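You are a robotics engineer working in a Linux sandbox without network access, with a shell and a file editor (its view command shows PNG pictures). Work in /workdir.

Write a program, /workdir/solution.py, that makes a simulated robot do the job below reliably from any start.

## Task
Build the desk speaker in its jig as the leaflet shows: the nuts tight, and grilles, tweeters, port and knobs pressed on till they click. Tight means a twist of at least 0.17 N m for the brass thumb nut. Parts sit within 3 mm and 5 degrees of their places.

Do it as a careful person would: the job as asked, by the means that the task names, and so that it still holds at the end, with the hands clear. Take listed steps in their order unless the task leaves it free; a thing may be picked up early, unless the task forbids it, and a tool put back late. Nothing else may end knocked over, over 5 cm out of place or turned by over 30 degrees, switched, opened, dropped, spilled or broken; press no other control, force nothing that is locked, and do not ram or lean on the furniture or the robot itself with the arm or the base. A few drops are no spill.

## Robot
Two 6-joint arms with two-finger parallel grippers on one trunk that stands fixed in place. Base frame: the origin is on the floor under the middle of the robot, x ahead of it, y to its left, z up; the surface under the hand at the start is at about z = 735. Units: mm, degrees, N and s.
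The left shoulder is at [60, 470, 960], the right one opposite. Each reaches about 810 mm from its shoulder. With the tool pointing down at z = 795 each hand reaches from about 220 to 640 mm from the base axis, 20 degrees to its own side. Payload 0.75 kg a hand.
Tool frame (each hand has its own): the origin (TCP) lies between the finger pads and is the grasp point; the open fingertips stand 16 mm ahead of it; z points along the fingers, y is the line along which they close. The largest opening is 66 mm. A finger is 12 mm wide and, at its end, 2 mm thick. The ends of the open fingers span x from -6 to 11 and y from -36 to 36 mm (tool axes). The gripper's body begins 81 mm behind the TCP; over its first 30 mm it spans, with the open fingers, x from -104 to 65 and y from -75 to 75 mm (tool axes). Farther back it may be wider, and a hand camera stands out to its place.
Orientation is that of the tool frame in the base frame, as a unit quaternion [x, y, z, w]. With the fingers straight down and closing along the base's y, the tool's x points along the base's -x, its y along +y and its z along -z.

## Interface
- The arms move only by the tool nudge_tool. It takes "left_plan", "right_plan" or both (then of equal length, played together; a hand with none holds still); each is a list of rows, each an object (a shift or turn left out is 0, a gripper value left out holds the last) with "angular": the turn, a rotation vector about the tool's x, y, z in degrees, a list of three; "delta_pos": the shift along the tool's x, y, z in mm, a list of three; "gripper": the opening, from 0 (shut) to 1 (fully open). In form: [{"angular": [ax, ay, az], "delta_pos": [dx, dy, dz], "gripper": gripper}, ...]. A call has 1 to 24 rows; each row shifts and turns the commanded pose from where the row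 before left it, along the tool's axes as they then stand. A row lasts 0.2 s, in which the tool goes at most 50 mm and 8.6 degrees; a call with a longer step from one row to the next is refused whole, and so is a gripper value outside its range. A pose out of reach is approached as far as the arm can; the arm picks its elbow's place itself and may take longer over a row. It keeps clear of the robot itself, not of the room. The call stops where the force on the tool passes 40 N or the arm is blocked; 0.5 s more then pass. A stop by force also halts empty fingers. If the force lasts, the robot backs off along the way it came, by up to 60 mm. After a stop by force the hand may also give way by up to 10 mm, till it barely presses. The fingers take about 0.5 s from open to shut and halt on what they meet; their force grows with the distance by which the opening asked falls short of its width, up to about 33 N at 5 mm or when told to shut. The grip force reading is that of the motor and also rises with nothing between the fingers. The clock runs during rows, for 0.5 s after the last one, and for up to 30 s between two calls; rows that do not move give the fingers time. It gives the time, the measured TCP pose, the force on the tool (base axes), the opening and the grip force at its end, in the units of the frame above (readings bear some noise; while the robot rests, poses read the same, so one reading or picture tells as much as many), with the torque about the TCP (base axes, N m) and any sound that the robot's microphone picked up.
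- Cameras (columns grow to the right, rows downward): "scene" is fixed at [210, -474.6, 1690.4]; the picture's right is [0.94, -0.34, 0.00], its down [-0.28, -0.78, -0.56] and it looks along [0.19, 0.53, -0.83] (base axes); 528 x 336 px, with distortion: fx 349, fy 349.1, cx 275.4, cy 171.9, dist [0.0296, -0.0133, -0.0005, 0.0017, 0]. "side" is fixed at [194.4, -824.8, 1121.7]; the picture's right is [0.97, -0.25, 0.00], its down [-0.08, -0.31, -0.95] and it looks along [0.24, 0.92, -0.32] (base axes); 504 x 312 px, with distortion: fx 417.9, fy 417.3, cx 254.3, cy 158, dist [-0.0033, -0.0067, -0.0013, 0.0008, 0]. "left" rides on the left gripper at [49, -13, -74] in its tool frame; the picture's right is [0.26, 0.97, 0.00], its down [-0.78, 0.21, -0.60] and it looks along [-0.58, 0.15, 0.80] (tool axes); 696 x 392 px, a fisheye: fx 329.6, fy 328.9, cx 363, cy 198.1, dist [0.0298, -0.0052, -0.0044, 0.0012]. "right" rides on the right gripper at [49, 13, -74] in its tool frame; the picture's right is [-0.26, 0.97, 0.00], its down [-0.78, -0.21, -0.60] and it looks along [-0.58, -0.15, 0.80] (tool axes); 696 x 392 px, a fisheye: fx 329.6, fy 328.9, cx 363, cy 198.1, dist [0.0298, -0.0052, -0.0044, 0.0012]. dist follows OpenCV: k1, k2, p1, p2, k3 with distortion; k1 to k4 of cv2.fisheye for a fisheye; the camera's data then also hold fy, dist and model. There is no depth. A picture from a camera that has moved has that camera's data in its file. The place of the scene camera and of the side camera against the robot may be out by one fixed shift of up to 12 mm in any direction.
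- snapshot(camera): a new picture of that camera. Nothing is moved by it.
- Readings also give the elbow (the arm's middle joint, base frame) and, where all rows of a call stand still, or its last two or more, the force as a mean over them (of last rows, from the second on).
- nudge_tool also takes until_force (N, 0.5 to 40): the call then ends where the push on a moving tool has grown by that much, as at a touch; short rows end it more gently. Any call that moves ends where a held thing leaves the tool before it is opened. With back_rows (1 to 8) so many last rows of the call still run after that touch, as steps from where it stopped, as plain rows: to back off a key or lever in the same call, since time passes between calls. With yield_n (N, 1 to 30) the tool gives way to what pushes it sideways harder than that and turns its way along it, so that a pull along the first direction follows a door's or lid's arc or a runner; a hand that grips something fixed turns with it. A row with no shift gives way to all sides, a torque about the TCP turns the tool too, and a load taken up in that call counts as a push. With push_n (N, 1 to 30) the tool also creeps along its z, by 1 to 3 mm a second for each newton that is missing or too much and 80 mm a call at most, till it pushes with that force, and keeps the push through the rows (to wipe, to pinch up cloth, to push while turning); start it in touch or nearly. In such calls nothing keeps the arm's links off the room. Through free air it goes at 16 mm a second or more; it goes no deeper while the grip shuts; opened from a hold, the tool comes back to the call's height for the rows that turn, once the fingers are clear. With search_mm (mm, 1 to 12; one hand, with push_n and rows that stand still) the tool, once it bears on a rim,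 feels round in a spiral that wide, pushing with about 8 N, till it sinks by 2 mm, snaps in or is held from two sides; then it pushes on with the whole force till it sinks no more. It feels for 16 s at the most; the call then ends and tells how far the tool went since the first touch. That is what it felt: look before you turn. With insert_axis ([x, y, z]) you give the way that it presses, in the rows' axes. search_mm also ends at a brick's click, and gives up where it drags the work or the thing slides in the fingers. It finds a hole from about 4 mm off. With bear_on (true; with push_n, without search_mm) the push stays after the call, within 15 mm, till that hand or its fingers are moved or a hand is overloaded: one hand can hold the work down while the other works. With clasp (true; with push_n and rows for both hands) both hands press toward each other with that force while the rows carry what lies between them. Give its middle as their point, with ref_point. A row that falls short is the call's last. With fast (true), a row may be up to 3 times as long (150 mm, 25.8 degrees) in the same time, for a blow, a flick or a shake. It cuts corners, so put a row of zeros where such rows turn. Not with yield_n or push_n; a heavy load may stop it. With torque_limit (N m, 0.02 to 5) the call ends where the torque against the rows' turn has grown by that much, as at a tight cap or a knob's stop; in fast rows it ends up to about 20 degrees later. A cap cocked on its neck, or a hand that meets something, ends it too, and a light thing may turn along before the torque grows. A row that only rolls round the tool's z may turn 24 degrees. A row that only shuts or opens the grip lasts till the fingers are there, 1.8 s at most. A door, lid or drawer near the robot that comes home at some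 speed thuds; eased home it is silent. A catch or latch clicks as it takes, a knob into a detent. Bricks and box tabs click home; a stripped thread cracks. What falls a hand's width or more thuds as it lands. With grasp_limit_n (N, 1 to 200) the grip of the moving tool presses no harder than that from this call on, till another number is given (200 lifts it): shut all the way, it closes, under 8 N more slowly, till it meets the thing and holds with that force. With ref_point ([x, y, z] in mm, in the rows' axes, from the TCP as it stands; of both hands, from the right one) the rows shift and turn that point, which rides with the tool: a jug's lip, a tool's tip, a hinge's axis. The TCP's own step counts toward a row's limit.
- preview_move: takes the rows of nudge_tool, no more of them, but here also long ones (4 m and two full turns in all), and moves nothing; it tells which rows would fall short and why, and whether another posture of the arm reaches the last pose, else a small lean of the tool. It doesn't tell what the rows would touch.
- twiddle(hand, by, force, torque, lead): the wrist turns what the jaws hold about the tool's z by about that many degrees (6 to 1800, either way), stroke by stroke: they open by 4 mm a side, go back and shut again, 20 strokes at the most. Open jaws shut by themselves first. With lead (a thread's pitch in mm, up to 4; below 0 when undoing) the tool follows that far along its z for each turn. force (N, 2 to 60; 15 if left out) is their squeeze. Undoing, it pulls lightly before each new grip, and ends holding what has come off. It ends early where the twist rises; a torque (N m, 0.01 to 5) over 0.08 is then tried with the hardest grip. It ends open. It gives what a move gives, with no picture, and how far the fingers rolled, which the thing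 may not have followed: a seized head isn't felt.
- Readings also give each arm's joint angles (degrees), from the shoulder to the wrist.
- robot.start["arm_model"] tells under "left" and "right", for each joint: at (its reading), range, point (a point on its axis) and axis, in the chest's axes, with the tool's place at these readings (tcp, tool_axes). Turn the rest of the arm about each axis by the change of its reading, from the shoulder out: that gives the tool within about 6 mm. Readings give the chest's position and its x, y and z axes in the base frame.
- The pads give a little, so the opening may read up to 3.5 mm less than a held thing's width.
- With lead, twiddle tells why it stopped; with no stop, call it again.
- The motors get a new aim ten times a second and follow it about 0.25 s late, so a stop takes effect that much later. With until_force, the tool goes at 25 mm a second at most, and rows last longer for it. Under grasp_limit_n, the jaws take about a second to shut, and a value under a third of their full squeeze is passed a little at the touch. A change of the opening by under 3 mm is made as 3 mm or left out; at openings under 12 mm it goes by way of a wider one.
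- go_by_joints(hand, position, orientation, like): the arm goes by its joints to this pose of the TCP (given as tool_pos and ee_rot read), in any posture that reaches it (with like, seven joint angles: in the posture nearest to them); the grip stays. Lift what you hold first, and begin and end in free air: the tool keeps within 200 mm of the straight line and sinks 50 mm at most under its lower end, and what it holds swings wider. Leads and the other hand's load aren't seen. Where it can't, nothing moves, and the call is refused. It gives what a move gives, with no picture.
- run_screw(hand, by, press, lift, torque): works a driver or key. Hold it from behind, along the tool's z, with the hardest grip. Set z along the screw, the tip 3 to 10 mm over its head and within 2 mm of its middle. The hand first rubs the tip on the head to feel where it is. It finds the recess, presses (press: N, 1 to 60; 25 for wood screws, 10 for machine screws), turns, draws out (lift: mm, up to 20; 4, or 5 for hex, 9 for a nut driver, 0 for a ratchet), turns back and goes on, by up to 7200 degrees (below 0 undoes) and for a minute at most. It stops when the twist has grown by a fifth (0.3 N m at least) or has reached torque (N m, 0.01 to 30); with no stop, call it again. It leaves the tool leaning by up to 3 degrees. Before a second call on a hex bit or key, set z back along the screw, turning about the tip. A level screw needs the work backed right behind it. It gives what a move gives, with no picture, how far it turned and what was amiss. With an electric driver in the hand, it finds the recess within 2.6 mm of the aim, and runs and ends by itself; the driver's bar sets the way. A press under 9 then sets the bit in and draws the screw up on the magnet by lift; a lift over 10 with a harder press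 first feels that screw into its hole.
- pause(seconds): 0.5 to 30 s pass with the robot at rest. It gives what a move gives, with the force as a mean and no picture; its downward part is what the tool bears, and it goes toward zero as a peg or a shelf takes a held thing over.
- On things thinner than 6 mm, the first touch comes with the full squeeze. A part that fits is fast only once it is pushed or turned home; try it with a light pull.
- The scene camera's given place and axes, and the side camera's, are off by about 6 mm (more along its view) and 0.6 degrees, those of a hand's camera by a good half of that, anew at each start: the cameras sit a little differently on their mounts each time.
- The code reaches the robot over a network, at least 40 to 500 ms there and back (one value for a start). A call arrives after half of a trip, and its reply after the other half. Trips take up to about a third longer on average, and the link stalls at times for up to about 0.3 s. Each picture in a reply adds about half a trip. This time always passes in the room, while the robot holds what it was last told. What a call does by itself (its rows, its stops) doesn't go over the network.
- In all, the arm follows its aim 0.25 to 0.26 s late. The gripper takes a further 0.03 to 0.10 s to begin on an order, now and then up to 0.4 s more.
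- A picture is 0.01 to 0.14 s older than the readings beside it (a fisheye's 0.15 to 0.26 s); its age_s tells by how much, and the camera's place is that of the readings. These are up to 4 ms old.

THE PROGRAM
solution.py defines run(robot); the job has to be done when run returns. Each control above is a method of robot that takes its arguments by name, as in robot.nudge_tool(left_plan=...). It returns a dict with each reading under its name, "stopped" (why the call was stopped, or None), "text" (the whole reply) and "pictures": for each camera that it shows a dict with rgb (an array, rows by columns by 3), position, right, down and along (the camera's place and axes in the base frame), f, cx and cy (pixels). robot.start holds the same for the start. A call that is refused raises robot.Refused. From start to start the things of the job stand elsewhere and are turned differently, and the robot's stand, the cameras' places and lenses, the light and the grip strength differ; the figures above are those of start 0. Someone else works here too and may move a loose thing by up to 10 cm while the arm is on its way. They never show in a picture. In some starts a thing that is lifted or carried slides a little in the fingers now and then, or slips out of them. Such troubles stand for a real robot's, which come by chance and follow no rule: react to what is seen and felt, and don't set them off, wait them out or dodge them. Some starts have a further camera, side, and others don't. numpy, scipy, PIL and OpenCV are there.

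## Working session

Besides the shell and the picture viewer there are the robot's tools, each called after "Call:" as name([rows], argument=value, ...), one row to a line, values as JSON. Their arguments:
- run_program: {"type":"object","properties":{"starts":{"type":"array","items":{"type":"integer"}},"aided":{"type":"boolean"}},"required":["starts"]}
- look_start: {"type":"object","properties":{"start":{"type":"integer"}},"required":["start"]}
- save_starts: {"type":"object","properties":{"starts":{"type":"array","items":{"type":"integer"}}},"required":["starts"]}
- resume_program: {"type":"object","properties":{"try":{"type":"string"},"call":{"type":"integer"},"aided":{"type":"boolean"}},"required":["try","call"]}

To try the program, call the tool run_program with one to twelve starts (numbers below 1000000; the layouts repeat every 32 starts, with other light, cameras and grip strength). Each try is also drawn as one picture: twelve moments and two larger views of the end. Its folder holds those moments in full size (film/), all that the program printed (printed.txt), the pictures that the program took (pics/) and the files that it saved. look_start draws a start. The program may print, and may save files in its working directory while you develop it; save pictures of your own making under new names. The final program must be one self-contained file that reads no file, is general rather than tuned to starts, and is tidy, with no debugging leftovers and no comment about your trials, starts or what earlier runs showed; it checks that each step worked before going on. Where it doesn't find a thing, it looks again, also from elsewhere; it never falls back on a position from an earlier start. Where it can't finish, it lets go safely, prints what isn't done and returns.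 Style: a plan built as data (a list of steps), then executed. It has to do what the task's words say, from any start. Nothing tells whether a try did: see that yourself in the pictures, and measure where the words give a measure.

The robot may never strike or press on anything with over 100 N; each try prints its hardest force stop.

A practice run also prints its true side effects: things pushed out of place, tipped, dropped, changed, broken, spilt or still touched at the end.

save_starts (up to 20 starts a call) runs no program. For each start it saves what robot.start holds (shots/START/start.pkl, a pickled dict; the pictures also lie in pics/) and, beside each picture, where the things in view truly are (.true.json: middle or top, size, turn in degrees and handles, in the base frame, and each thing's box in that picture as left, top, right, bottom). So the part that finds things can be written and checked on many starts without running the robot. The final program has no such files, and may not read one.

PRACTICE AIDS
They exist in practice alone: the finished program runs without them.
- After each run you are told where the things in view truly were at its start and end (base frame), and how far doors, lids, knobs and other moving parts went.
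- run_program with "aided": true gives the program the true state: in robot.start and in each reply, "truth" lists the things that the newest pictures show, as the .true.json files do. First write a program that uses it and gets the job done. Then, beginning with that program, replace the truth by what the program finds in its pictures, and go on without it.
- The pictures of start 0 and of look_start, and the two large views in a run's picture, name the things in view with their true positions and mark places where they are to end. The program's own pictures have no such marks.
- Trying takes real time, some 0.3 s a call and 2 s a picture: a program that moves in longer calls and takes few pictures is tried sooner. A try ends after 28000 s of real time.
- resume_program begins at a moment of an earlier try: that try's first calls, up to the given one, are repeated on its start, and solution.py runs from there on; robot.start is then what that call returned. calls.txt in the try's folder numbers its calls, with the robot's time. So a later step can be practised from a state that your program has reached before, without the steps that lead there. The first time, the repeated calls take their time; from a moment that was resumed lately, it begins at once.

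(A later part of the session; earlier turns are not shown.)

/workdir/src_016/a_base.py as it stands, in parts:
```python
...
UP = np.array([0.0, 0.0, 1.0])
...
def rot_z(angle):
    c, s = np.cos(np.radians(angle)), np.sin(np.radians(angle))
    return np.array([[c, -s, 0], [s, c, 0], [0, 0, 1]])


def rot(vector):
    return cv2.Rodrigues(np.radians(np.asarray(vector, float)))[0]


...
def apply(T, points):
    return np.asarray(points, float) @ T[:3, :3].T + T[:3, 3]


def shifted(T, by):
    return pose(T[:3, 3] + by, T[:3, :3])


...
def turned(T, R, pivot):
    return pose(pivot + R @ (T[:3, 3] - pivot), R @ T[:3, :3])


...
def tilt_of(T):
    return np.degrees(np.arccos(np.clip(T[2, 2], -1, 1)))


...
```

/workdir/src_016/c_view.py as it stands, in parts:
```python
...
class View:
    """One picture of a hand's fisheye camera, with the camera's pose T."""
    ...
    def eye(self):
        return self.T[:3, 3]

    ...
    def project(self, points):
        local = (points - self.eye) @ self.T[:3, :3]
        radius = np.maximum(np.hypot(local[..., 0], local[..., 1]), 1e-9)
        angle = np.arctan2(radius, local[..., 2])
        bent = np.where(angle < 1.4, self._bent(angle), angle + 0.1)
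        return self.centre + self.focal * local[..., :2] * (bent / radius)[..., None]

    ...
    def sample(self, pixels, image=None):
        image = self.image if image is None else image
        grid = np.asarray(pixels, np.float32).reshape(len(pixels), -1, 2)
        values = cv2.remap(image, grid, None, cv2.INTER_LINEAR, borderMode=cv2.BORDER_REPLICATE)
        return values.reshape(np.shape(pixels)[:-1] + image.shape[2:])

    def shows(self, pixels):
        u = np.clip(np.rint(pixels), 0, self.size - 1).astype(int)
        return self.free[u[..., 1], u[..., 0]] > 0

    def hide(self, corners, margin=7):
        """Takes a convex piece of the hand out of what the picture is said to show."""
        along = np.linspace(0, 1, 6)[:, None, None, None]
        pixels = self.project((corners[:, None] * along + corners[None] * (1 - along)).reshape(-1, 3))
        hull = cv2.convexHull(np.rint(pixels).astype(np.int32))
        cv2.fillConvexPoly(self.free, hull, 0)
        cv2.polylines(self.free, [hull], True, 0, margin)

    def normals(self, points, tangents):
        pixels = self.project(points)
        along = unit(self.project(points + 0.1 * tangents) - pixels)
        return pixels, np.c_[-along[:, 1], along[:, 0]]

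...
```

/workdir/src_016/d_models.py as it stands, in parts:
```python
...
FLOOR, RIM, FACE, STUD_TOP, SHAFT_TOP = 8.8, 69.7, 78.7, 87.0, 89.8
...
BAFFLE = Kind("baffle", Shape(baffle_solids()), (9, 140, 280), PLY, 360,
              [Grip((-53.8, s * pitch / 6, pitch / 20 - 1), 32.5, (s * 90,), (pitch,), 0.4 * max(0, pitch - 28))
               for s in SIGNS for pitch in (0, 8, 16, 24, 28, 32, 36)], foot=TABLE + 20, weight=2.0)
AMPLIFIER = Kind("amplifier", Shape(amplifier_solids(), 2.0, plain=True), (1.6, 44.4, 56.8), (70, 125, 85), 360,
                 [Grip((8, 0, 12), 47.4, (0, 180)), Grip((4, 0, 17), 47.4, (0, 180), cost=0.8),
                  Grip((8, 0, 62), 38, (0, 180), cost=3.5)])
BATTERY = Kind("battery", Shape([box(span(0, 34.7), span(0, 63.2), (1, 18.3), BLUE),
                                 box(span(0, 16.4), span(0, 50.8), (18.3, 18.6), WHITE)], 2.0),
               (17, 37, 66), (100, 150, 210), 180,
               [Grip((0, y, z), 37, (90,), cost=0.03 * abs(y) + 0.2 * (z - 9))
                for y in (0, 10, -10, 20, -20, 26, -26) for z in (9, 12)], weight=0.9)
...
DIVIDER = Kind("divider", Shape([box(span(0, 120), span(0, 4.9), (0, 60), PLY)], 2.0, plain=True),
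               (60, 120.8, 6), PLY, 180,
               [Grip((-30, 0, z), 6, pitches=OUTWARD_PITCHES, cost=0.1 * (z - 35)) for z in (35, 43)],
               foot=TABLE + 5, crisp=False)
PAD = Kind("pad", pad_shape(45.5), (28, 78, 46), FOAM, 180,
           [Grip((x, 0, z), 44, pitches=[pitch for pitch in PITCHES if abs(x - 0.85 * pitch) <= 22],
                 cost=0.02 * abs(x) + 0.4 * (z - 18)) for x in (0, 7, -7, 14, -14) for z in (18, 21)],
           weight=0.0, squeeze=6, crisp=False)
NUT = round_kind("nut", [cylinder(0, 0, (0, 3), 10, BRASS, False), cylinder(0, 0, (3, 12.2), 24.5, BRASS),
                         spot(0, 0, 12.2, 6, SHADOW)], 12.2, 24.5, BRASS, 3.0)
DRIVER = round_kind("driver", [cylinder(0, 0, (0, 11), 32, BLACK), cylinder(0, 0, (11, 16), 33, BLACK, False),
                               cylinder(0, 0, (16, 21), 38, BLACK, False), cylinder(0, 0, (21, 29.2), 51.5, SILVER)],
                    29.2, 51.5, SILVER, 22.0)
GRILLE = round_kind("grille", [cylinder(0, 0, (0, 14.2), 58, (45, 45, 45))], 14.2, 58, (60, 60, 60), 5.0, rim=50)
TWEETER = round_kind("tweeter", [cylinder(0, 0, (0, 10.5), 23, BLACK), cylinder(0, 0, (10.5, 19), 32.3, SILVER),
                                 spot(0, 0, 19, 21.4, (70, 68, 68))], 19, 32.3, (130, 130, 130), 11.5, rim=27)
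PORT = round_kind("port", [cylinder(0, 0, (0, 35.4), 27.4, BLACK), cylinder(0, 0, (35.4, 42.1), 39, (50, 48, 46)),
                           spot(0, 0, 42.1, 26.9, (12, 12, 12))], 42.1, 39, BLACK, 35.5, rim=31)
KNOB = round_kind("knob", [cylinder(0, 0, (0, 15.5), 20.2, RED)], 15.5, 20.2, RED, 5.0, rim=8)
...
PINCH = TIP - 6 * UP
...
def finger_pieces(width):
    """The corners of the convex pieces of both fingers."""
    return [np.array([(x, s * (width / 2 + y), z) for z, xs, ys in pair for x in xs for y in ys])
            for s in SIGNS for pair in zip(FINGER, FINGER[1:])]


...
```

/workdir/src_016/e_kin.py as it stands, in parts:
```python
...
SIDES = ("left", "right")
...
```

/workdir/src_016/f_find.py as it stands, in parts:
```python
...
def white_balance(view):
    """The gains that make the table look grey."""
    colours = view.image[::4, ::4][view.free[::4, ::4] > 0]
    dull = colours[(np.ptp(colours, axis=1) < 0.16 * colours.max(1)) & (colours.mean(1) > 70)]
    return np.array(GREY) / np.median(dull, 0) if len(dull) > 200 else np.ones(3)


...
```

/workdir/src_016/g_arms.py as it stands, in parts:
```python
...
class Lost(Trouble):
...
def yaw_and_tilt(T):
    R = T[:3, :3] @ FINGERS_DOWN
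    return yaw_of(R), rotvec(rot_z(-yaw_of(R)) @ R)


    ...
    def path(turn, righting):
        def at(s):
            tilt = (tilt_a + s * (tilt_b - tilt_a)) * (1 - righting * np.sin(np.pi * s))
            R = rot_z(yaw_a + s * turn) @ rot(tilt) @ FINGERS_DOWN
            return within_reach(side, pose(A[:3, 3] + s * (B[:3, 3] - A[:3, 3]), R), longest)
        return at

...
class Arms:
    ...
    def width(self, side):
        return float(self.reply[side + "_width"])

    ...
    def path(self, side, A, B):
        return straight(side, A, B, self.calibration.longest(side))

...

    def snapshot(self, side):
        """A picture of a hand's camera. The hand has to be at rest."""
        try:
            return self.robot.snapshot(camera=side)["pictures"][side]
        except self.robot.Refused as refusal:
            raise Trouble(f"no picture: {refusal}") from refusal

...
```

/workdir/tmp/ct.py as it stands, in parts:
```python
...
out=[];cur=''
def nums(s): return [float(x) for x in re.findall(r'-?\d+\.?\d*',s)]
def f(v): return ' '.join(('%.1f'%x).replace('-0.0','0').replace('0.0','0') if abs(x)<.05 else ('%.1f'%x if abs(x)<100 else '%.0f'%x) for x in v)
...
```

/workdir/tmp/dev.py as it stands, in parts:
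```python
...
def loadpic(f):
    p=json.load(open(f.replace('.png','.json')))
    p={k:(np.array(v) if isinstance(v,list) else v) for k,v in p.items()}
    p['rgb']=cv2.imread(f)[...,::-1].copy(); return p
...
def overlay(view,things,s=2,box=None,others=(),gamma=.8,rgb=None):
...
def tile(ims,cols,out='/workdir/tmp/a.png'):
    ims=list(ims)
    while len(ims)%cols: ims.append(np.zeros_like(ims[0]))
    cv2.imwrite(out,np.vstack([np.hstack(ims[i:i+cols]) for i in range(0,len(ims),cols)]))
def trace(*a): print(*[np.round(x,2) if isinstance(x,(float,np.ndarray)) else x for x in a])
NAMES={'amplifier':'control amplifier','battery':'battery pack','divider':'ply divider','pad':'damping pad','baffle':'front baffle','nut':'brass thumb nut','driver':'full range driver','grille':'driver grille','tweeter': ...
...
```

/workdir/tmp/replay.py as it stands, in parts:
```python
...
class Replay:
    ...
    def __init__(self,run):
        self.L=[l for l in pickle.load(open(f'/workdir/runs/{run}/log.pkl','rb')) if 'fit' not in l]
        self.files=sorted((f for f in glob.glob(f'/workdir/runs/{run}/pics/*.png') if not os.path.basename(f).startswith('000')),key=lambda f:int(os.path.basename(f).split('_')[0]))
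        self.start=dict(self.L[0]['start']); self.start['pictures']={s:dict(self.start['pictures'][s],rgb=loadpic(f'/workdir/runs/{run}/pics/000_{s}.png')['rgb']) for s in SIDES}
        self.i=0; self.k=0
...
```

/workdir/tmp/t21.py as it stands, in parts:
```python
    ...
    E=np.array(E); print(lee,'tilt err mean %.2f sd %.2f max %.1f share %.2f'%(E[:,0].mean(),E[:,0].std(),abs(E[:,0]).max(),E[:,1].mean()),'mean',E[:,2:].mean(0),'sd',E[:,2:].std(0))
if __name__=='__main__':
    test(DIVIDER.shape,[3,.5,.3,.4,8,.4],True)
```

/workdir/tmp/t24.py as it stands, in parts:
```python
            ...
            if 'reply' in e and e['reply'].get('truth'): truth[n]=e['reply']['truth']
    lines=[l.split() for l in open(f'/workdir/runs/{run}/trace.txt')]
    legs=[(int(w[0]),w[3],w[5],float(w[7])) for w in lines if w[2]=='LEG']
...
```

View /workdir/tmp/a.png

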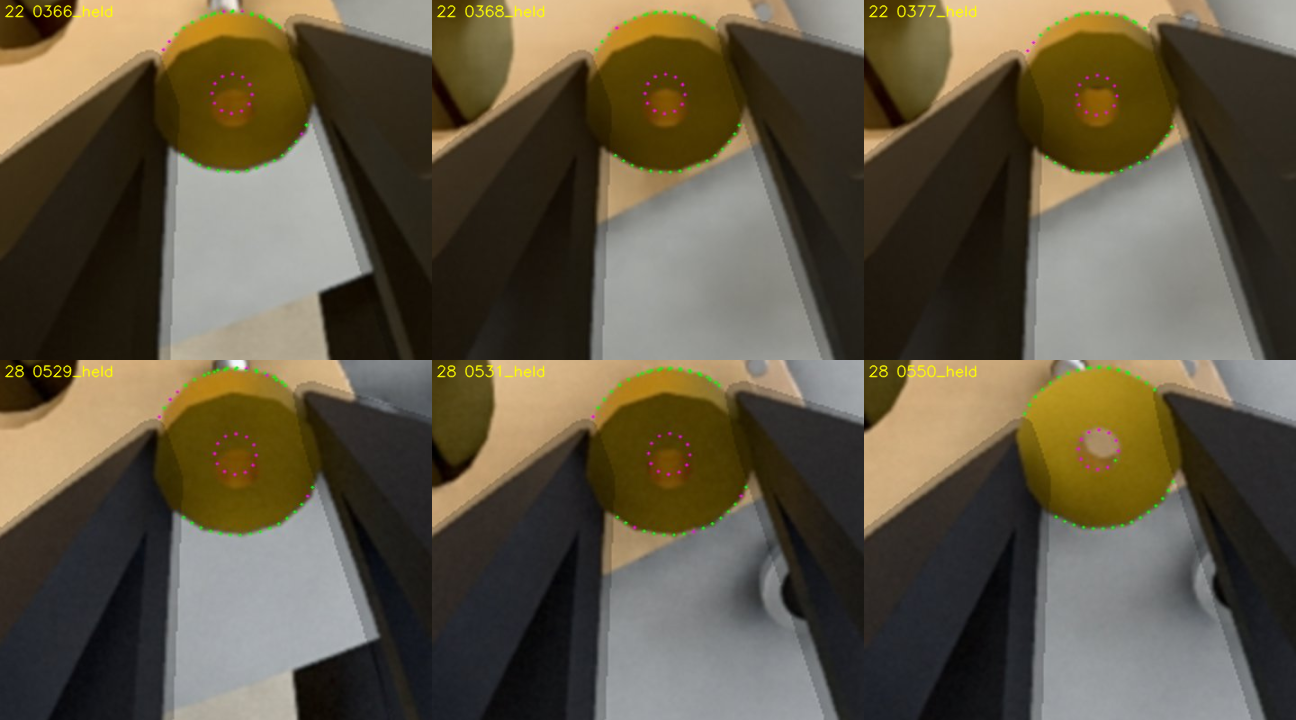

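```bash
cd /workdir/tmp; cat > hdb.py <<'EOF'
"""database of fits with prior and truth"""
from dev import *
import os,re
KINDS={k.name:k for k in (BATTERY,AMPLIFIER,DIVIDER,PAD,BAFFLE,NUT,DRIVER,GRILLE,TWEETER,PORT,KNOB)}
NAMES.update(port='port',knob='knob')
def nums(s): return np.array([float(x) for x in re.findall(r'-?\d+\.?\d*',s)])
def db(run):
    L=pickle.load(open(f'/workdir/runs/{run}/log.pkl','rb'))
    files=sorted((f for f in glob.glob(f'/workdir/runs/{run}/pics/*.png') if not os.path.basename(f).startswith('000')),key=lambda f:int(os.path.basename(f).split('_')[0]))
    tr={}; legs=[]
    for l in open(f'/workdir/runs/{run}/trace.txt'):
        w=l.split()
        if len(w)<3 or not w[0].isdigit(): continue
        if w[2] in('sight','held','seated'): tr[(int(w[0]),w[2])]=(w[3],nums(' '.join(w[4:])))
        if w[2]=='LEG': legs.append((int(w[0]),w[3],w[5],w[6],int(w[7])))
    k=-1; out=[]; width={}; truth=[]; lastleg=None
    for l in L:
        if l.get('name')=='snapshot' and 'reply' in l: k+=1
        if 'reply' in l:
            width.update({h:l['reply'][h+'_width'] for h in SIDES if h+'_width' in l['reply']}); truth=l['reply'].get('truth',truth)
        if 'fit' in l:
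            f=dict(l,run=run,file=files[k],width=width[l['side']],truth=truth)
            if (l['call'],l['fit']) in tr:
                f['name'],n=tr[(l['call'],l['fit'])]; f['n']=n; kind=KINDS[f['name']]; T=l['poses'][0]
                f['leg']=[g for g in legs if g[0]<l['call']][-1]
                c=apply(T,kind.middle); cands=[t for t in truth if NAMES[kind.name] in t['name'] and np.linalg.norm(np.array(t['centre'])-c)<40]
                f['true']=min(cands,key=lambda t:np.linalg.norm(np.array(t['centre'])-c)) if cands else None
                if l['fit']=='held':
                    f['slid']=n[8]>n[0]+.12; tw=np.kron(np.eye(2),l['tool'][:3,:3])@(n[9:15] if f['slid'] else n[2:8]); pads=apply(l['tool'],PINCH)
                    f['prior']=turned(shifted(T,-tw[:3]),rot(tw[3:]).T,pads); f['first']=f['leg']!=lastleg; lastleg=f['leg']
            out.append(f)
    return out
def view_of(f):
    v=View(loadpic(f['file']),f['cam']); v.tool=f['tool']; v.side=f['side']; v.q=f['q']
    for c in finger_pieces(f['width']): v.hide(apply(f['tool'],c))
    v.gains=white_balance(v); return v
def crop(f,T,z,half,size=330,things=None,label=''):
    v=view_of(f); c=v.project(apply(T,(0,0,z))); r=max(12,half*329/np.linalg.norm(apply(T,(0,0,z))-v.eye)); s=size/2/r
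    if things: im=overlay(v,things,s,(c[0]-r,c[1]-r,c[0]+r+1,c[1]+r+1))[:size,:size]
    else:
        im=(255*(loadpic(f['file'])['rgb']/255.)**.75).astype(np.uint8)[...,::-1]
        im=cv2.warpAffine(im,np.array([[s,0,-(c[0]-r)*s],[0,s,-(c[1]-r)*s]]),(size,size),flags=cv2.INTER_CUBIC)
    im=np.ascontiguousarray(im); cv2.putText(im,'%s %d %s %s'%(f['run'][4:].replace('start',''),f['call'],f['fit'],label),(3,12),0,.42,(0,255,255),1); return im
def runs(n): return sorted((os.path.basename(d) for d in glob.glob(f'/workdir/runs/{n}_start*') if os.path.isdir(d)),key=lambda r:int(r.split('start')[1]))
def alldb(n):
    p=f'/workdir/tmp/db{n}.pkl'
    if not os.path.exists(p): pickle.dump([f for r in runs(n) for f in db(r)],open(p,'wb'))
    return pickle.load(open(p,'rb'))
EOF
cat > t28.py <<'EOF'
from hdb import *
D=alldb('016')
for name in KINDS:
    F=[f for f in D if f['fit']=='held' and f.get('name')==name and f['first']]
    print(name,len(F),'truth',sum(f['true'] is not None for f in F))
    for f in F:
        t=f['true']['tilt'] if f['true'] else None; tp=tilt_of(f['prior']); te=tilt_of(f['poses'][0])
        if f['slid'] or (t is not None and abs(t-tp)>2.5): print('   ',f['run'][9:],f['call'],f['leg'][3:],'true',t,'prior %.1f est %.1f'%(tp,te),f['n'][[0,8]],f['n'][9:15] if f['slid'] else '')
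EOF
python t28.py | cut -c1-170
```

```text
battery 10 truth 10
amplifier 15 truth 15
divider 25 truth 25
    6 382 ('left', 0) true 10 prior 7.9 est 8.8 [0.31 0.89] [ 2.79 -0.91  5.63 -0.19 16.7   0.16]
    8 73 ('left', 16) true 8 prior 8.2 est 7.4 [0.8  0.95] [ 1.84 -0.33 -2.71  0.14  0.8  -0.11]
    13 101 ('left', 0) true 8 prior 8.2 est 8.0 [0.52 0.95] [ 2.65 -0.29 -4.63  0.45  0.18  0.01]
    31 99 ('left', 0) true 2 prior 8.3 est 3.5 [0.91 0.98] 
pad 34 truth 34
    8 200 ('left', 0) true 4 prior 0.2 est 1.3 [0.8  0.78] 
    13 129 ('left', 24) true 4 prior 4.1 est 4.2 [0.48 0.74] [ 1.76  0.48 -3.28  0.28 -1.39  0.72]
    22 182 ('left', 0) true 4 prior 3.9 est 4.1 [0.73 0.88] [ 0.15  0.08  5.35 -0.   -1.25  0.18]
    29 148 ('right', 0) true 4 prior 3.8 est 3.7 [0.3  0.55] [ 4.75 -1.75  3.27  0.17 -0.74 -0.05]
    31 183 ('left', 0) true 4 prior 3.9 est 4.1 [0.41 0.71] [-0.74  0.05  5.45  0.18 -0.29  0.3 ]
baffle 16 truth 16
    15 630 ('left', 0) true 11 prior 0.6 est 7.4 [0.39 0.59] [1.05 0.85 0.42 2.65 6.28 0.13]
    28 327 ('left', 24) true 12 prior 0.2 est 11.5 [0.31 0.62] [ -1.16   1.07   1.19   2.04 -11.3    1.63]
    29 211 ('left', 8) true 0 prior 0.2 est 0.3 [0.74 0.94] [-0.97  1.35 -0.43  0.21  0.02  2.  ]
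    31 224 ('left', 24) true 1 prior 0.5 est 0.6 [0.73 0.87] [-0.5   0.84 -1.12  1.81 -0.    3.41]
nut 116 truth 116
    6 674 ('right', 0) true 0 prior 0.3 est 22.5 [0.54 0.69] [  1.18   0.41   0.26   2.49 -22.1    0.92]
    8 427 ('right', 0) true 1 prior 0.4 est 20.7 [0.54 0.73] [  2.38   0.58  -2.22   2.14 -20.2    0.85]
    14 360 ('left', 0) true 5 prior 0.2 est 0.5 [0.6  0.61] 
    14 533 ('left', 0) true 5 prior 0.9 est 19.5 [0.62 0.83] [  0.9   -0.42  -0.23  -1.99 -20.3   -0.77]
    14 847 ('right', 0) true 0 prior 0.1 est 21.0 [0.56 0.71] [  1.47   0.42  -1.13   2.9  -20.7    1.02]
    14 935 ('right', 0) true 1 prior 0.3 est 20.5 [0.57 0.7 ] [  2.24   0.58  -1.3    3.4  -19.9    1.04]
    15 822 ('left', 0) true 1 prior 0.1 est 19.0 [0.58 0.74] [  0.81  -0.52  -2.27  -2.19 -18.8   -0.72]
    15 840 ('left', 0) true 0 prior 19.6 est 19.4 [0.62 0.74] 
    15 878 ('left', 0) true 0 prior 0.5 est 18.4 [0.47 0.74] [  2.54  -0.64  -2.35  -0.15 -17.9   -0.01]
    15 898 ('left', 0) true 0 prior 0.4 est 19.6 [0.5  0.77] [  1.04  -0.68  -2.09  -0.22 -19.4    0.03]
    15 917 ('left', 0) true 0 prior 0.3 est 19.9 [0.54 0.74] [  1.    -0.7   -1.75  -0.46 -19.6    0.01]
    15 935 ('left', 0) true 3 prior 16.3 est 16.5 [0.58 0.7 ] 
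    15 953 ('left', 0) true 1 prior 0.1 est 17.1 [0.51 0.64] [  1.56  -0.55  -2.67  -2.16 -17.    -0.47]
    15 971 ('left', 0) true 1 prior 0.2 est 16.9 [0.46 0.76] [  1.59  -0.41  -2.82  -3.68 -16.6   -0.95]
    22 366 ('right', 0) true 0 prior 0.4 est 21.7 [0.57 0.72] [  1.32   0.26  -0.86   2.61 -21.3    0.93]
    22 399 ('right', 0) true 1 prior 0.5 est 20.1 [0.52 0.69] [  1.3    0.28  -1.43   2.18 -19.5    0.73]
    28 529 ('right', 0) true 0 prior 0.3 est 20.7 [0.56 0.73] [  1.93   0.25  -0.91   2.38 -20.6    0.98]
    28 572 ('right', 0) true 1 prior 0.4 est 22.2 [0.6  0.75] [ -1.17   0.18  -0.48   2.48 -22.     0.94]
    28 676 ('right', 32) true 4 prior 0.4 est 3.8 [0.95 0.95] 
    28 797 ('right', 20) true 3 prior 0.1 est 1.0 [0.73 0.81] 
    30 425 ('right', 0) true 3 prior 0.4 est 18.9 [0.56 0.73] [  1.93   0.39  -1.89   3.42 -18.2    0.99]
    30 481 ('right', 0) true 0 prior 19.2 est 18.9 [0.6  0.72] 
driver 74 truth 74
    6 897 ('left', 8) true 1 prior 0.1 est 8.6 [0.33 0.47] [-0.41 -0.67  1.76  1.7  -8.26  0.12]
    6 926 ('right', 16) true 0 prior 0.2 est 13.7 [0.3  0.44] [ -4.41  -0.67   1.77  -0.92 -13.6    0.28]
    8 619 ('left', 0) true 0 prior 0.1 est 5.3 [0.44 0.57] [-4.59 -0.49  1.52 -3.84  3.51  0.23]
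    8 648 ('right', 0) true 0 prior 0.1 est 12.6 [0.42 0.68] [  1.88  -0.12   0.96   1.72 -12.5    0.38]
    8 759 ('right', 0) true 1 prior 13.9 est 13.9 [0.46 0.58] 
    11 621 ('right', 16) true 1 prior 0.4 est 8.3 [0.3  0.56] [ 2.92  0.09  3.35  1.84 -8.48 -0.27]
    13 861 ('left', 0) true 0 prior 0.5 est 10.0 [0.44 0.61] [  0.48   0.29   3.06  -1.77 -10.3   -0.27]
    14 1350 ('right', 0) true 0 prior 0.4 est 5.9 [0.4  0.59] [-3.9  -2.07  6.65  1.86 -5.18  0.24]
    14 1508 ('left', 0) true 1 prior 0.3 est 11.0 [0.47 0.7 ] [ -0.25   0.16   2.1   -1.28 -10.6   -0.22]
    14 1580 ('left', 0) true 1 prior 0.3 est 12.8 [0.39 0.56] [ -0.16   0.04   2.11  -1.35 -13.    -0.29]
    15 1424 ('right', 0) true 0 prior 0.4 est 9.6 [0.35 0.63] [ 1.25 -0.24  2.78  4.   -9.12  0.63]
    15 1462 ('left', 0) true 1 prior 0.4 est 5.1 [0.54 0.68] [-2.24  0.38  0.06 -0.52  5.4  -0.04]
    15 1504 ('left', 0) true 1 prior 0.5 est 2.6 [0.3  0.61] [-3.44 -0.34  3.68  1.73  2.56 -0.02]
    15 1547 ('left', 0) true 1 prior 0.5 est 13.3 [0.3  0.61] [ -2.03   0.46   7.58  -3.14 -13.2   -0.87]
    20 530 ('right', 0) true 0 prior 0.3 est 7.9 [0.45 0.6 ] [-5.16 -1.78  8.76  6.54 -4.45  0.22]
    20 546 ('left', 0) true 0 prior 0.1 est 15.0 [0.42 0.58] [ -1.02  -0.34   6.08   0.47 -14.9    0.06]
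    20 570 ('right', 16) true 1 prior 0.2 est 12.2 [0.3  0.51] [  3.53  -0.04   8.6    2.1  -11.9   -0.17]
    22 702 ('left', 0) true 0 prior 0.1 est 9.1 [0.34 0.48] [-5.87  1.38  2.84 -0.29  9.14  0.21]
    22 724 ('left', 0) true 1 prior 0.2 est 10.0 [0.48 0.69] [ 0.66  0.15  2.23 -1.21 -9.78 -0.2 ]
    28 877 ('left', 0) true 0 prior 5.5 est 8.5 [0.57 0.69] 
    28 898 ('left', 0) true 1 prior 0.6 est 11.5 [0.4  0.61] [  1.82   0.07   3.76   0.11 -11.8   -0.03]
    28 941 ('left', 0) true 0 prior 0.6 est 8.8 [0.43 0.6 ] [ 0.48  0.25  2.15 -1.61 -8.27 -0.19]
    28 985 ('left', 0) true 0 prior 0.5 est 11.4 [0.36 0.67] [ -1.01   0.66   6.21  -3.05 -11.2   -0.62]
    28 1007 ('right', 16) true 0 prior 0.4 est 9.1 [0.3  0.62] [ 2.13  0.    3.51  0.7  -9.46 -0.08]
    28 1120 ('right', 24) true 4 prior 0.8 est 2.9 [0.39 0.49] 
    28 1141 ('right', -10) true 2 prior 0.2 est 5.4 [0.33 0.63] [ 4.22 -0.22 -3.17  0.01  5.5  -0.09]
    29 640 ('left', 0) true 0 prior 0.2 est 14.7 [0.38 0.6 ] [ -1.05  -0.16   4.58   2.19 -14.7    0.54]
    29 671 ('right', 8) true 0 prior 0.0 est 8.3 [0.3 0.6] [ 1.44 -0.12  4.27  1.6  -8.12 -0.  ]
    30 678 ('right', 0) true 0 prior 0.3 est 5.3 [0.41 0.56] [-3.06  0.35  1.93  3.58  3.81 -0.22]
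    30 716 ('right', 16) true 0 prior 0.2 est 7.9 [0.3 0.5] [ 2.51  0.48  2.21 -0.88 -7.88  0.01]
grille 82 truth 82
    15 1946 ('left', 0) true 3 prior 0.4 est 1.4 [0.66 0.68] 
    22 1021 ('right', 0) true 10 prior 0.3 est 6.6 [0.41 0.71] [ 0.01 -0.31 -2.04 -1.22 -6.49 -0.05]
    22 1080 ('left', 0) true 18 prior 0.1 est 1.1 [0.47 0.51] 
    22 1325 ('right', 16) true 0 prior 0.3 est 0.5 [0.55 0.73] [-1.7  -0.   -0.75 -0.34  0.24  0.1 ]
    22 1368 ('right', 24) true 0 prior 0.4 est 0.4 [0.64 0.85] [-0.92  0.1  -0.33 -0.01 -0.05 -0.02]
    28 1619 ('left', 40) true 3 prior 0.2 est 1.7 [0.41 0.61] [ 2.81 -0.06  1.12 -1.35 -0.67  1.15]
    30 756 ('left', 0) true 0 prior 0.6 est 3.6 [0.68 0.87] [-0.9   0.13 -2.03  0.82  3.01 -0.05]
tweeter 40 truth 23
    8 999 ('right', -20) true 177 prior 0.1 est 0.1 [0.37 0.46] 
    20 701 ('left', 0) true 4 prior 0.3 est 0.8 [0.53 0.52] 
    22 1783 ('right', 0) true 3 prior 0.3 est 1.0 [0.54 0.63] 
    22 1878 ('left', 0) true 3 prior 0.3 est 1.0 [0.78 0.79] 
    22 1948 ('left', 0) true 4 prior 0.1 est 0.6 [0.65 0.72] 
    22 1970 ('left', 0) true 3 prior 0.0 est 1.7 [0.83 0.85] 
    28 2055 ('right', 28) true None prior 0.2 est 4.8 [0.42 0.56] [-0.24 -0.65 -1.83 -3.51  2.3   2.2 ]
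port 29 truth 0
    8 916 ('right', 20) true None prior 0.3 est 0.5 [0.32 0.72] [ 1.98 -0.02  2.92 -0.14 -0.25  0.05]
    11 706 ('right', 28) true None prior 0.3 est 4.1 [0.49 0.76] [-3.98 -0.02  0.88  1.63  3.49 -0.99]
knob 19 truth 0
    11 861 ('left', 8) true None prior 0.6 est 3.8 [0.72 0.91] [ 0.06  0.2  -1.59  1.44  4.1  -0.29]
    31 996 ('left', 0) true None prior 0.1 est 5.7 [0.68 0.82] [-1.18  0.24  0.82  0.41  5.72  0.  ]
    31 1041 ('left', 0) true None prior 0.5 est 7.1 [0.52 0.8 ] [-1.82  0.12  3.07 -0.69  7.56  0.08]
```

```bash
cd /workdir/tmp; cat > t29.py <<'EOF'
from hdb import *
D=alldb('016'); name=sys.argv[1]; kind=KINDS[name]
F=[f for f in D if f['fit']=='held' and f.get('name')==name and f['first'] and (f['run'][9:] not in('14','15','22','28') or len(sys.argv)>3)]
F=F[::max(1,len(F)//12)][:12]
ims=[crop(f,f['prior'],kind.level*.7,kind.radius*1.7,330,[(kind.shape,f['prior'])],'%s%d'%(f['leg'][3][0],f['leg'][4])) for f in F]
tile(ims,4)
EOF
python t29.py driver
```

```text
(no output)
```

View /workdir/tmp/a.png

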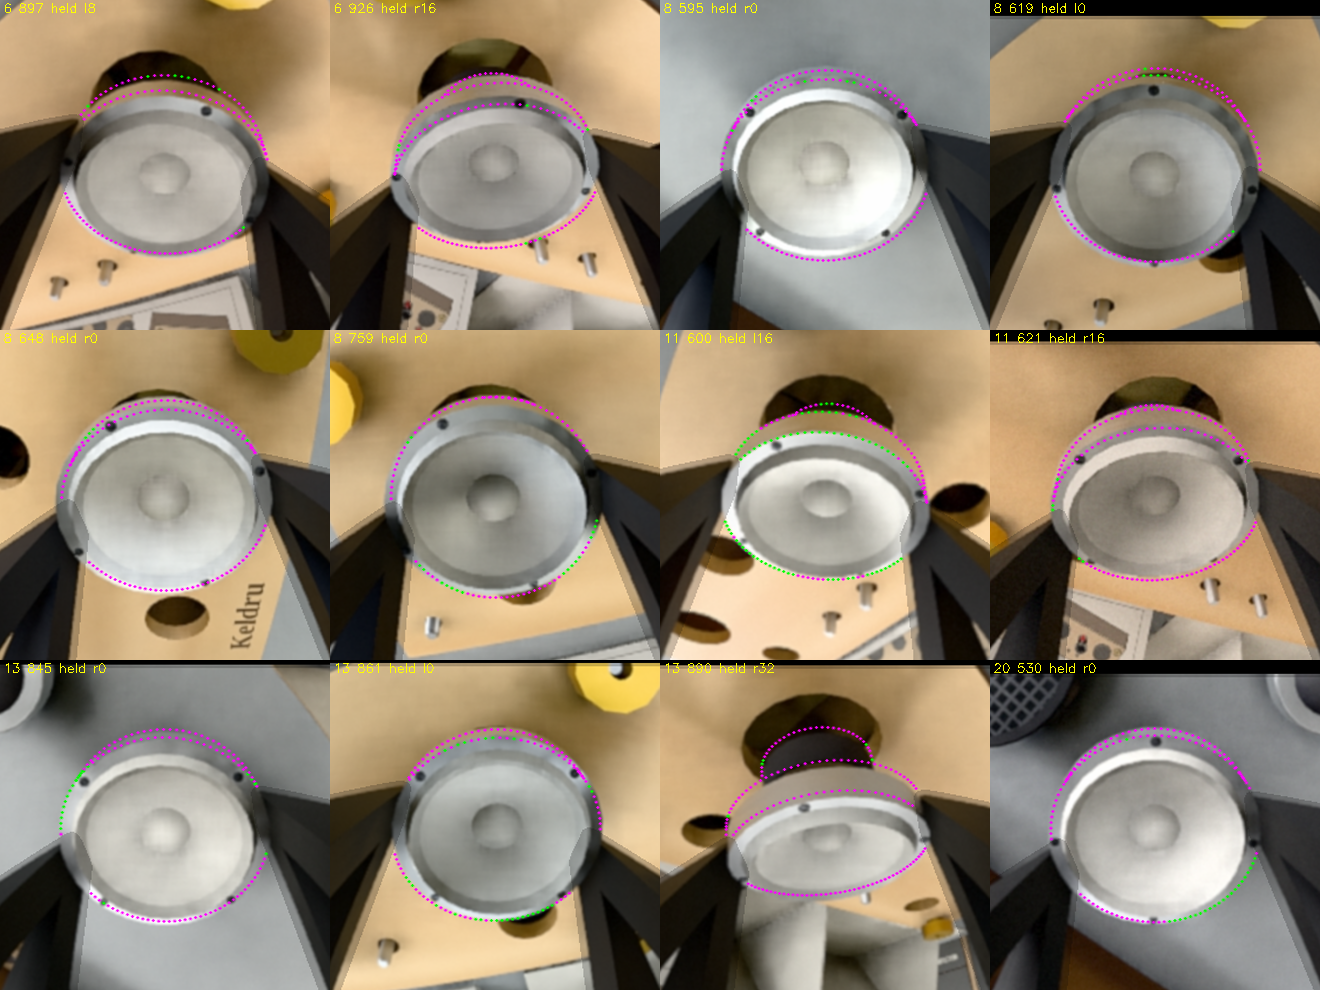

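```bash
cd /workdir/tmp; cat > t30.py <<'EOF'
from hdb import *
D=alldb('016')
sizes={t['name']:t['size'] for f in D[:3000] for t in f['truth']}; print(sizes)
def gauge(f):
    """true minus believed, from the host fit of the same picture"""
    h=[g for g in D if g['fit']=='host' and g['run']==f['run'] and g['call']==f['call']]
    b=[t for t in f['truth'] if 'baffle' in t['name'] and t['centre'][2]==809 and t['tilt']==0]
    if h and b: return np.array(b[0]['centre'])-apply(h[0]['poses'][0],(0,0,RIM+4.5))
for name in ('nut','driver','grille','tweeter'):
    kind=KINDS[name]; rows=[]
    for f in D:
        if f['fit']=='held' and f.get('name')==name and f['first'] and f['true'] and gauge(f) is not None:
            true=np.array(f['true']['centre'])-gauge(f); mid=f['true']['size'][2]/2*UP
            R=f['tool'][:3,:3]; Rl=rot_z(yaw_and_tilt(f['tool'])[0])
            rows.append(np.r_[Rl.T@(true-apply(f['prior'],mid)),Rl.T@(true-apply(f['poses'][0],mid)),f['slid'],f['leg'][4],int(f['run'][9:]),f['call']])
    rows=np.array(rows); print(name,len(rows),'true-prior mean',rows[:,:3].mean(0),'sd',rows[:,:3].std(0),'| true-est (not slid) mean',rows[rows[:,6]==0,3:6].mean(0),'sd',rows[rows[:,6]==0,3:6].std(0))
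    for r in rows:
        if np.abs(r[:3]-np.median(rows[:,:3],0)).max()>2.5: print('    ',r.round(1))
EOF
python t30.py | cut -c1-400
```

```text
{'battery pack': [66.0, 37.0, 19.0], 'control amplifier': [56.0, 44.0, 81.0], 'ply divider': [121.0, 6.0, 60.0], 'damping pad': [46.0, 78.0, 28.0], 'front baffle': [280.0, 140.0, 9.0], 'full range driver': [51.0, 51.0, 31.0], 'brass thumb nut': [25.0, 25.0, 13.0], 'driver grille': [59.0, 59.0, 15.0], 'small tweeter': [33.0, 33.0, 25.0]}
nut 40 true-prior mean [-0.21 -0.37  0.14] sd [1.35 0.85 1.22] | true-est (not slid) mean [-0.12 -0.44 -0.05] sd [0.95 0.9  0.74]
     [  1.2  -0.1  -4.1   0.8  -0.2  -1.7   0.    0.    8.  288. ]
     [ -2.9  -1.9   0.4  -2.3  -1.7  -0.7   0.   28.   13.  513. ]
     [ -3.7   0.2  -0.   -0.8   0.3  -0.6   0.   16.   29.  518. ]
     [ -0.7   0.1   3.2  -1.4  -0.1   1.2   0.   28.   30.  246. ]
driver 17 true-prior mean [-1.26  0.09  0.47] sd [1.72 0.59 2.21] | true-est (not slid) mean [-1.92 -0.02  1.34] sd [1.33 0.4  2.01]
     [  1.5   1.    0.4  -0.2   1.9   1.8   1.    8.    6.  897. ]
     [ -3.5  -1.    3.8  -4.3  -0.5   4.3   1.    0.    8.  648. ]
     [ -3.1  -0.2   3.9  -2.7  -0.2   4.1   0.    0.    8.  759. ]
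     [ -1.2   0.5  -6.7  -3.    1.    2.3   1.   16.   20.  570. ]
     [ -3.8  -0.7   2.6  -4.2  -0.2   4.2   0.    0.   31.  678. ]
grille 16 true-prior mean [0.55 0.03 0.32] sd [0.76 0.64 0.6 ] | true-est (not slid) mean [ 0.6   0.05 -0.59] sd [0.42 0.7  0.6 ]
tweeter 6 true-prior mean [ 0.01 -0.71  1.3 ] sd [2.09 1.07 2.03] | true-est (not slid) mean [ 0.83 -0.61  0.39] sd [2.44 1.03 2.54]
     [ -0.8  -0.1   3.2  -0.6  -0.3   3.6   0.  -20.    8.  999. ]
     [  3.8  -3.    4.7   5.6  -2.9   4.1   0.   24.   30.  897. ]
     [ -3.3  -0.5  -1.   -2.4  -0.4  -1.3   0.   40.   31.  950. ]
```

```bash
cd /workdir/tmp; cat > t31.py <<'EOF'
from hdb import *
D=alldb('016')
def ringmap(F,rs,zs):
    M=np.zeros((len(zs),len(rs))); N=M.copy(); a=np.linspace(0,2*np.pi,48,False)
    for f in F:
        v=view_of(f); T=f['T']
        P=np.stack(np.broadcast_arrays(rs[None,:,None]*np.cos(a),rs[None,:,None]*np.sin(a),zs[:,None,None]),-1).reshape(-1,3)
        t=np.tile(np.c_[-np.sin(a),np.cos(a),0*a],(len(zs)*len(rs),1))
        px,n=v.normals(apply(T,P),t@T[:3,:3].T); sh=(len(zs)*len(rs),48,2)
        A,B=v.sample((px+.8*n).reshape(sh)),v.sample((px-.8*n).reshape(sh)); ok=v.shows(px).reshape(sh[:2])
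        g=np.minimum(np.linalg.norm(A-B,axis=2)/(np.linalg.norm(A+B,axis=2)/2+60),.08)*ok
        M+=g.sum(1).reshape(M.shape); N+=ok.sum(1).reshape(M.shape)
    return M/np.maximum(N,1)
if __name__=='__main__':
  ims=[]
  for name in ('driver','tweeter','port','knob','grille','nut'):
    kind=KINDS[name]
    F=[dict(f,T=f['poses'][0]) for f in D if f.get('name')==name and f['fit']=='sight' and f['n'][2]>.5 and abs(f['poses'][0][2,3]-735)<3][:40]
    rs,zs=np.arange(1,32,.2),np.arange(0,46,.3); M=ringmap(F,rs,zs)
    pk=np.argwhere((M==cv2.dilate(M,np.ones((9,7))))&(M>.03)); pk=sorted(pk,key=lambda p:-M[tuple(p)])[:7]
    print(name,len(F),[('d%.1f z%.1f %.3f'%(2*rs[j],zs[i],M[i,j])) for i,j in pk])
    im=cv2.applyColorMap(cv2.resize((np.clip(M/.08,0,1)*255).astype(np.uint8)[::-1],(400,400)),cv2.COLORMAP_JET); cv2.putText(im,name,(5,15),0,.5,(255,255,255)); ims.append(im)
  tile(ims,3)
EOF
python t31.py | cut -c1-400; python t29.py tweeter; cp a.png b.png; python t29.py port; python - <<'EOF'
import cv2,numpy as np
a=cv2.imread('/workdir/tmp/a.png'); b=cv2.imread('/workdir/tmp/b.png'); cv2.imwrite('/workdir/tmp/a.png',cv2.resize(np.vstack([b[:660],a[:660]]),None,fx=.85,fy=.85,interpolation=cv2.INTER_AREA))
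EOF
```

```text
driver 40 ['d51.6 z29.1 0.074', 'd42.0 z32.1 0.070', 'd45.2 z29.7 0.065', 'd38.0 z29.1 0.061', 'd13.6 z21.9 0.059', 'd51.6 z21.6 0.051', 'd43.2 z24.6 0.050']
tweeter 40 ['d22.0 z19.2 0.080', 'd21.6 z19.5 0.080', 'd22.0 z19.5 0.080', 'd32.0 z18.9 0.077', 'd32.0 z9.3 0.052', 'd25.2 z25.5 0.046', 'd28.0 z12.0 0.046']
port 40 ['d26.8 z42.3 0.079', 'd39.2 z42.3 0.074', 'd36.4 z43.5 0.073', 'd40.4 z37.2 0.060', 'd29.2 z1.8 0.054', 'd22.4 z39.6 0.051', 'd22.0 z36.9 0.048']
knob 37 ['d20.4 z15.3 0.077', 'd21.6 z1.8 0.059', 'd2.0 z9.0 0.031']
grille 40 ['d56.8 z15.6 0.076', 'd58.4 z14.7 0.075', 'd26.0 z14.7 0.073', 'd14.8 z14.7 0.072', 'd42.0 z14.7 0.071', 'd50.0 z14.4 0.071', 'd31.2 z14.7 0.071']
nut 40 ['d5.6 z11.7 0.080', 'd6.0 z11.7 0.080', 'd6.4 z11.7 0.080', 'd5.6 z12.0 0.080', 'd6.0 z12.0 0.080', 'd6.4 z12.0 0.080', 'd6.8 z12.0 0.080']
```

View /workdir/tmp/a.png

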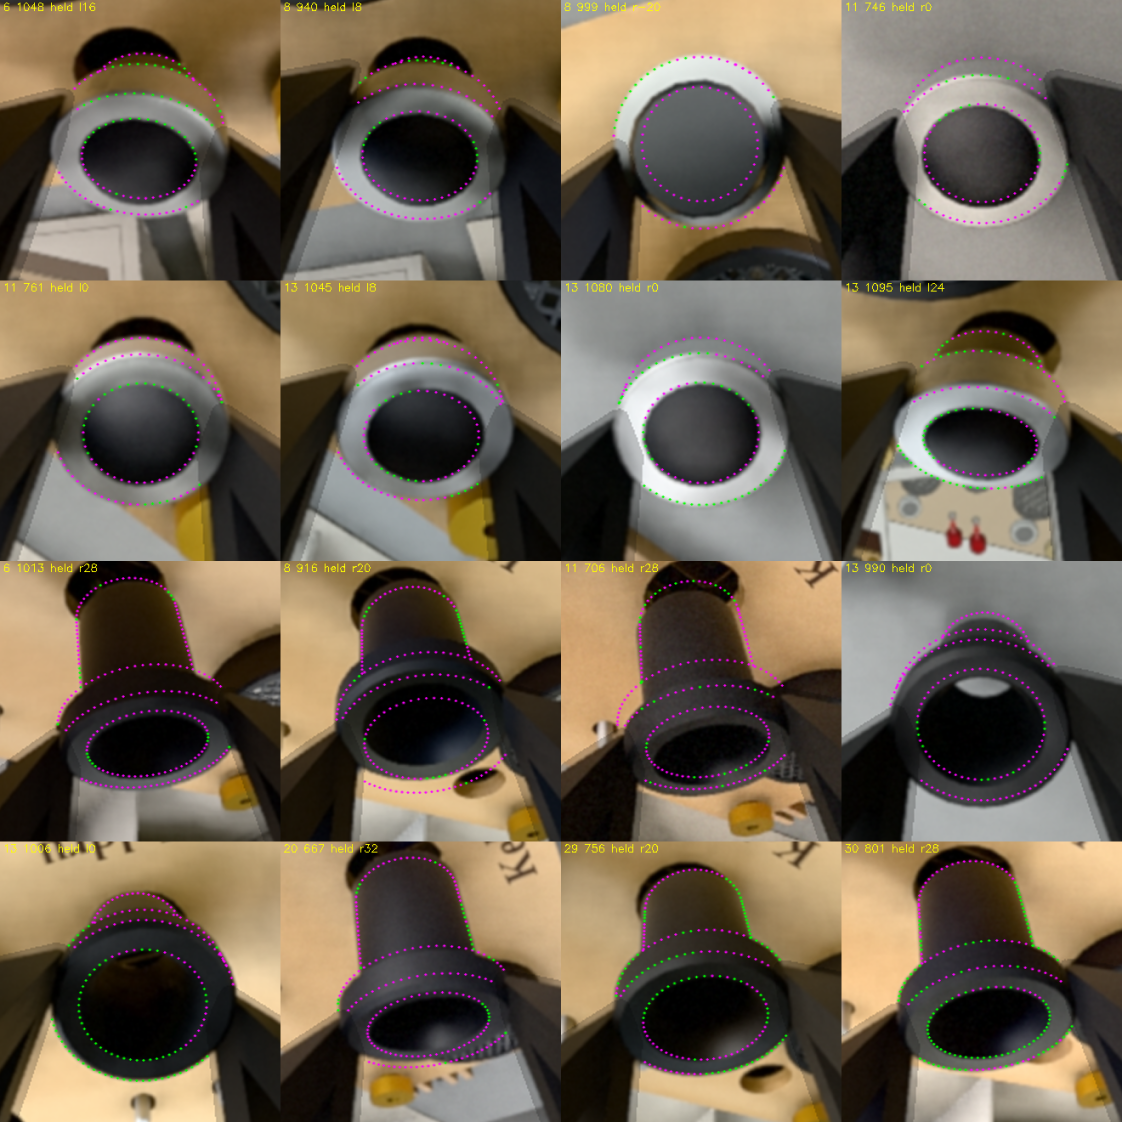

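```bash
cd /workdir/tmp; cat truths.py; python - <<'EOF'
import cv2,numpy as np,glob
ims=[]
for s in (14,15,20,11,6,13):
    f=glob.glob(f'/workdir/runs/016_start{s}/pics/000_scene.png')[0]
    im=cv2.imread(f); im=cv2.resize(im[20:300,130:460],None,fx=1.5,fy=1.5,interpolation=cv2.INTER_CUBIC); cv2.putText(im,str(s),(5,20),0,.7,(0,255,255),2); ims.append(im)
cv2.imwrite('a.png',np.vstack([np.hstack(ims[:3]),np.hstack(ims[3:])]))
EOF
```

```text
import json,glob,collections
def things(s):
    out={}
    for f in glob.glob(f'/workdir/shots/{s}/pics/*.true.json'):
        for t in json.load(open(f))['things']:
            out[(t['name'],tuple(t['centre']))]=t
    return list(out.values())
if __name__=='__main__':
    by=collections.defaultdict(list)
    for s in range(32):
        for t in things(s): by[t['name']].append((s,t))
    for n,l in by.items():
        import numpy as np
        c=np.array([t['centre'] for s,t in l])
        print(n,len(l),'min',c.min(0),'max',c.max(0),'sizes',collections.Counter(tuple(t['size']) for s,t in l).most_common(4), set(k for s,t in l for k in t))
    for n in ['front baffle','control amplifier','battery pack','ply divider','damping pad']:
        print(n,[(s,*map(int,t['centre']),int(t['yaw'])) for s,t in by[n]])
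```

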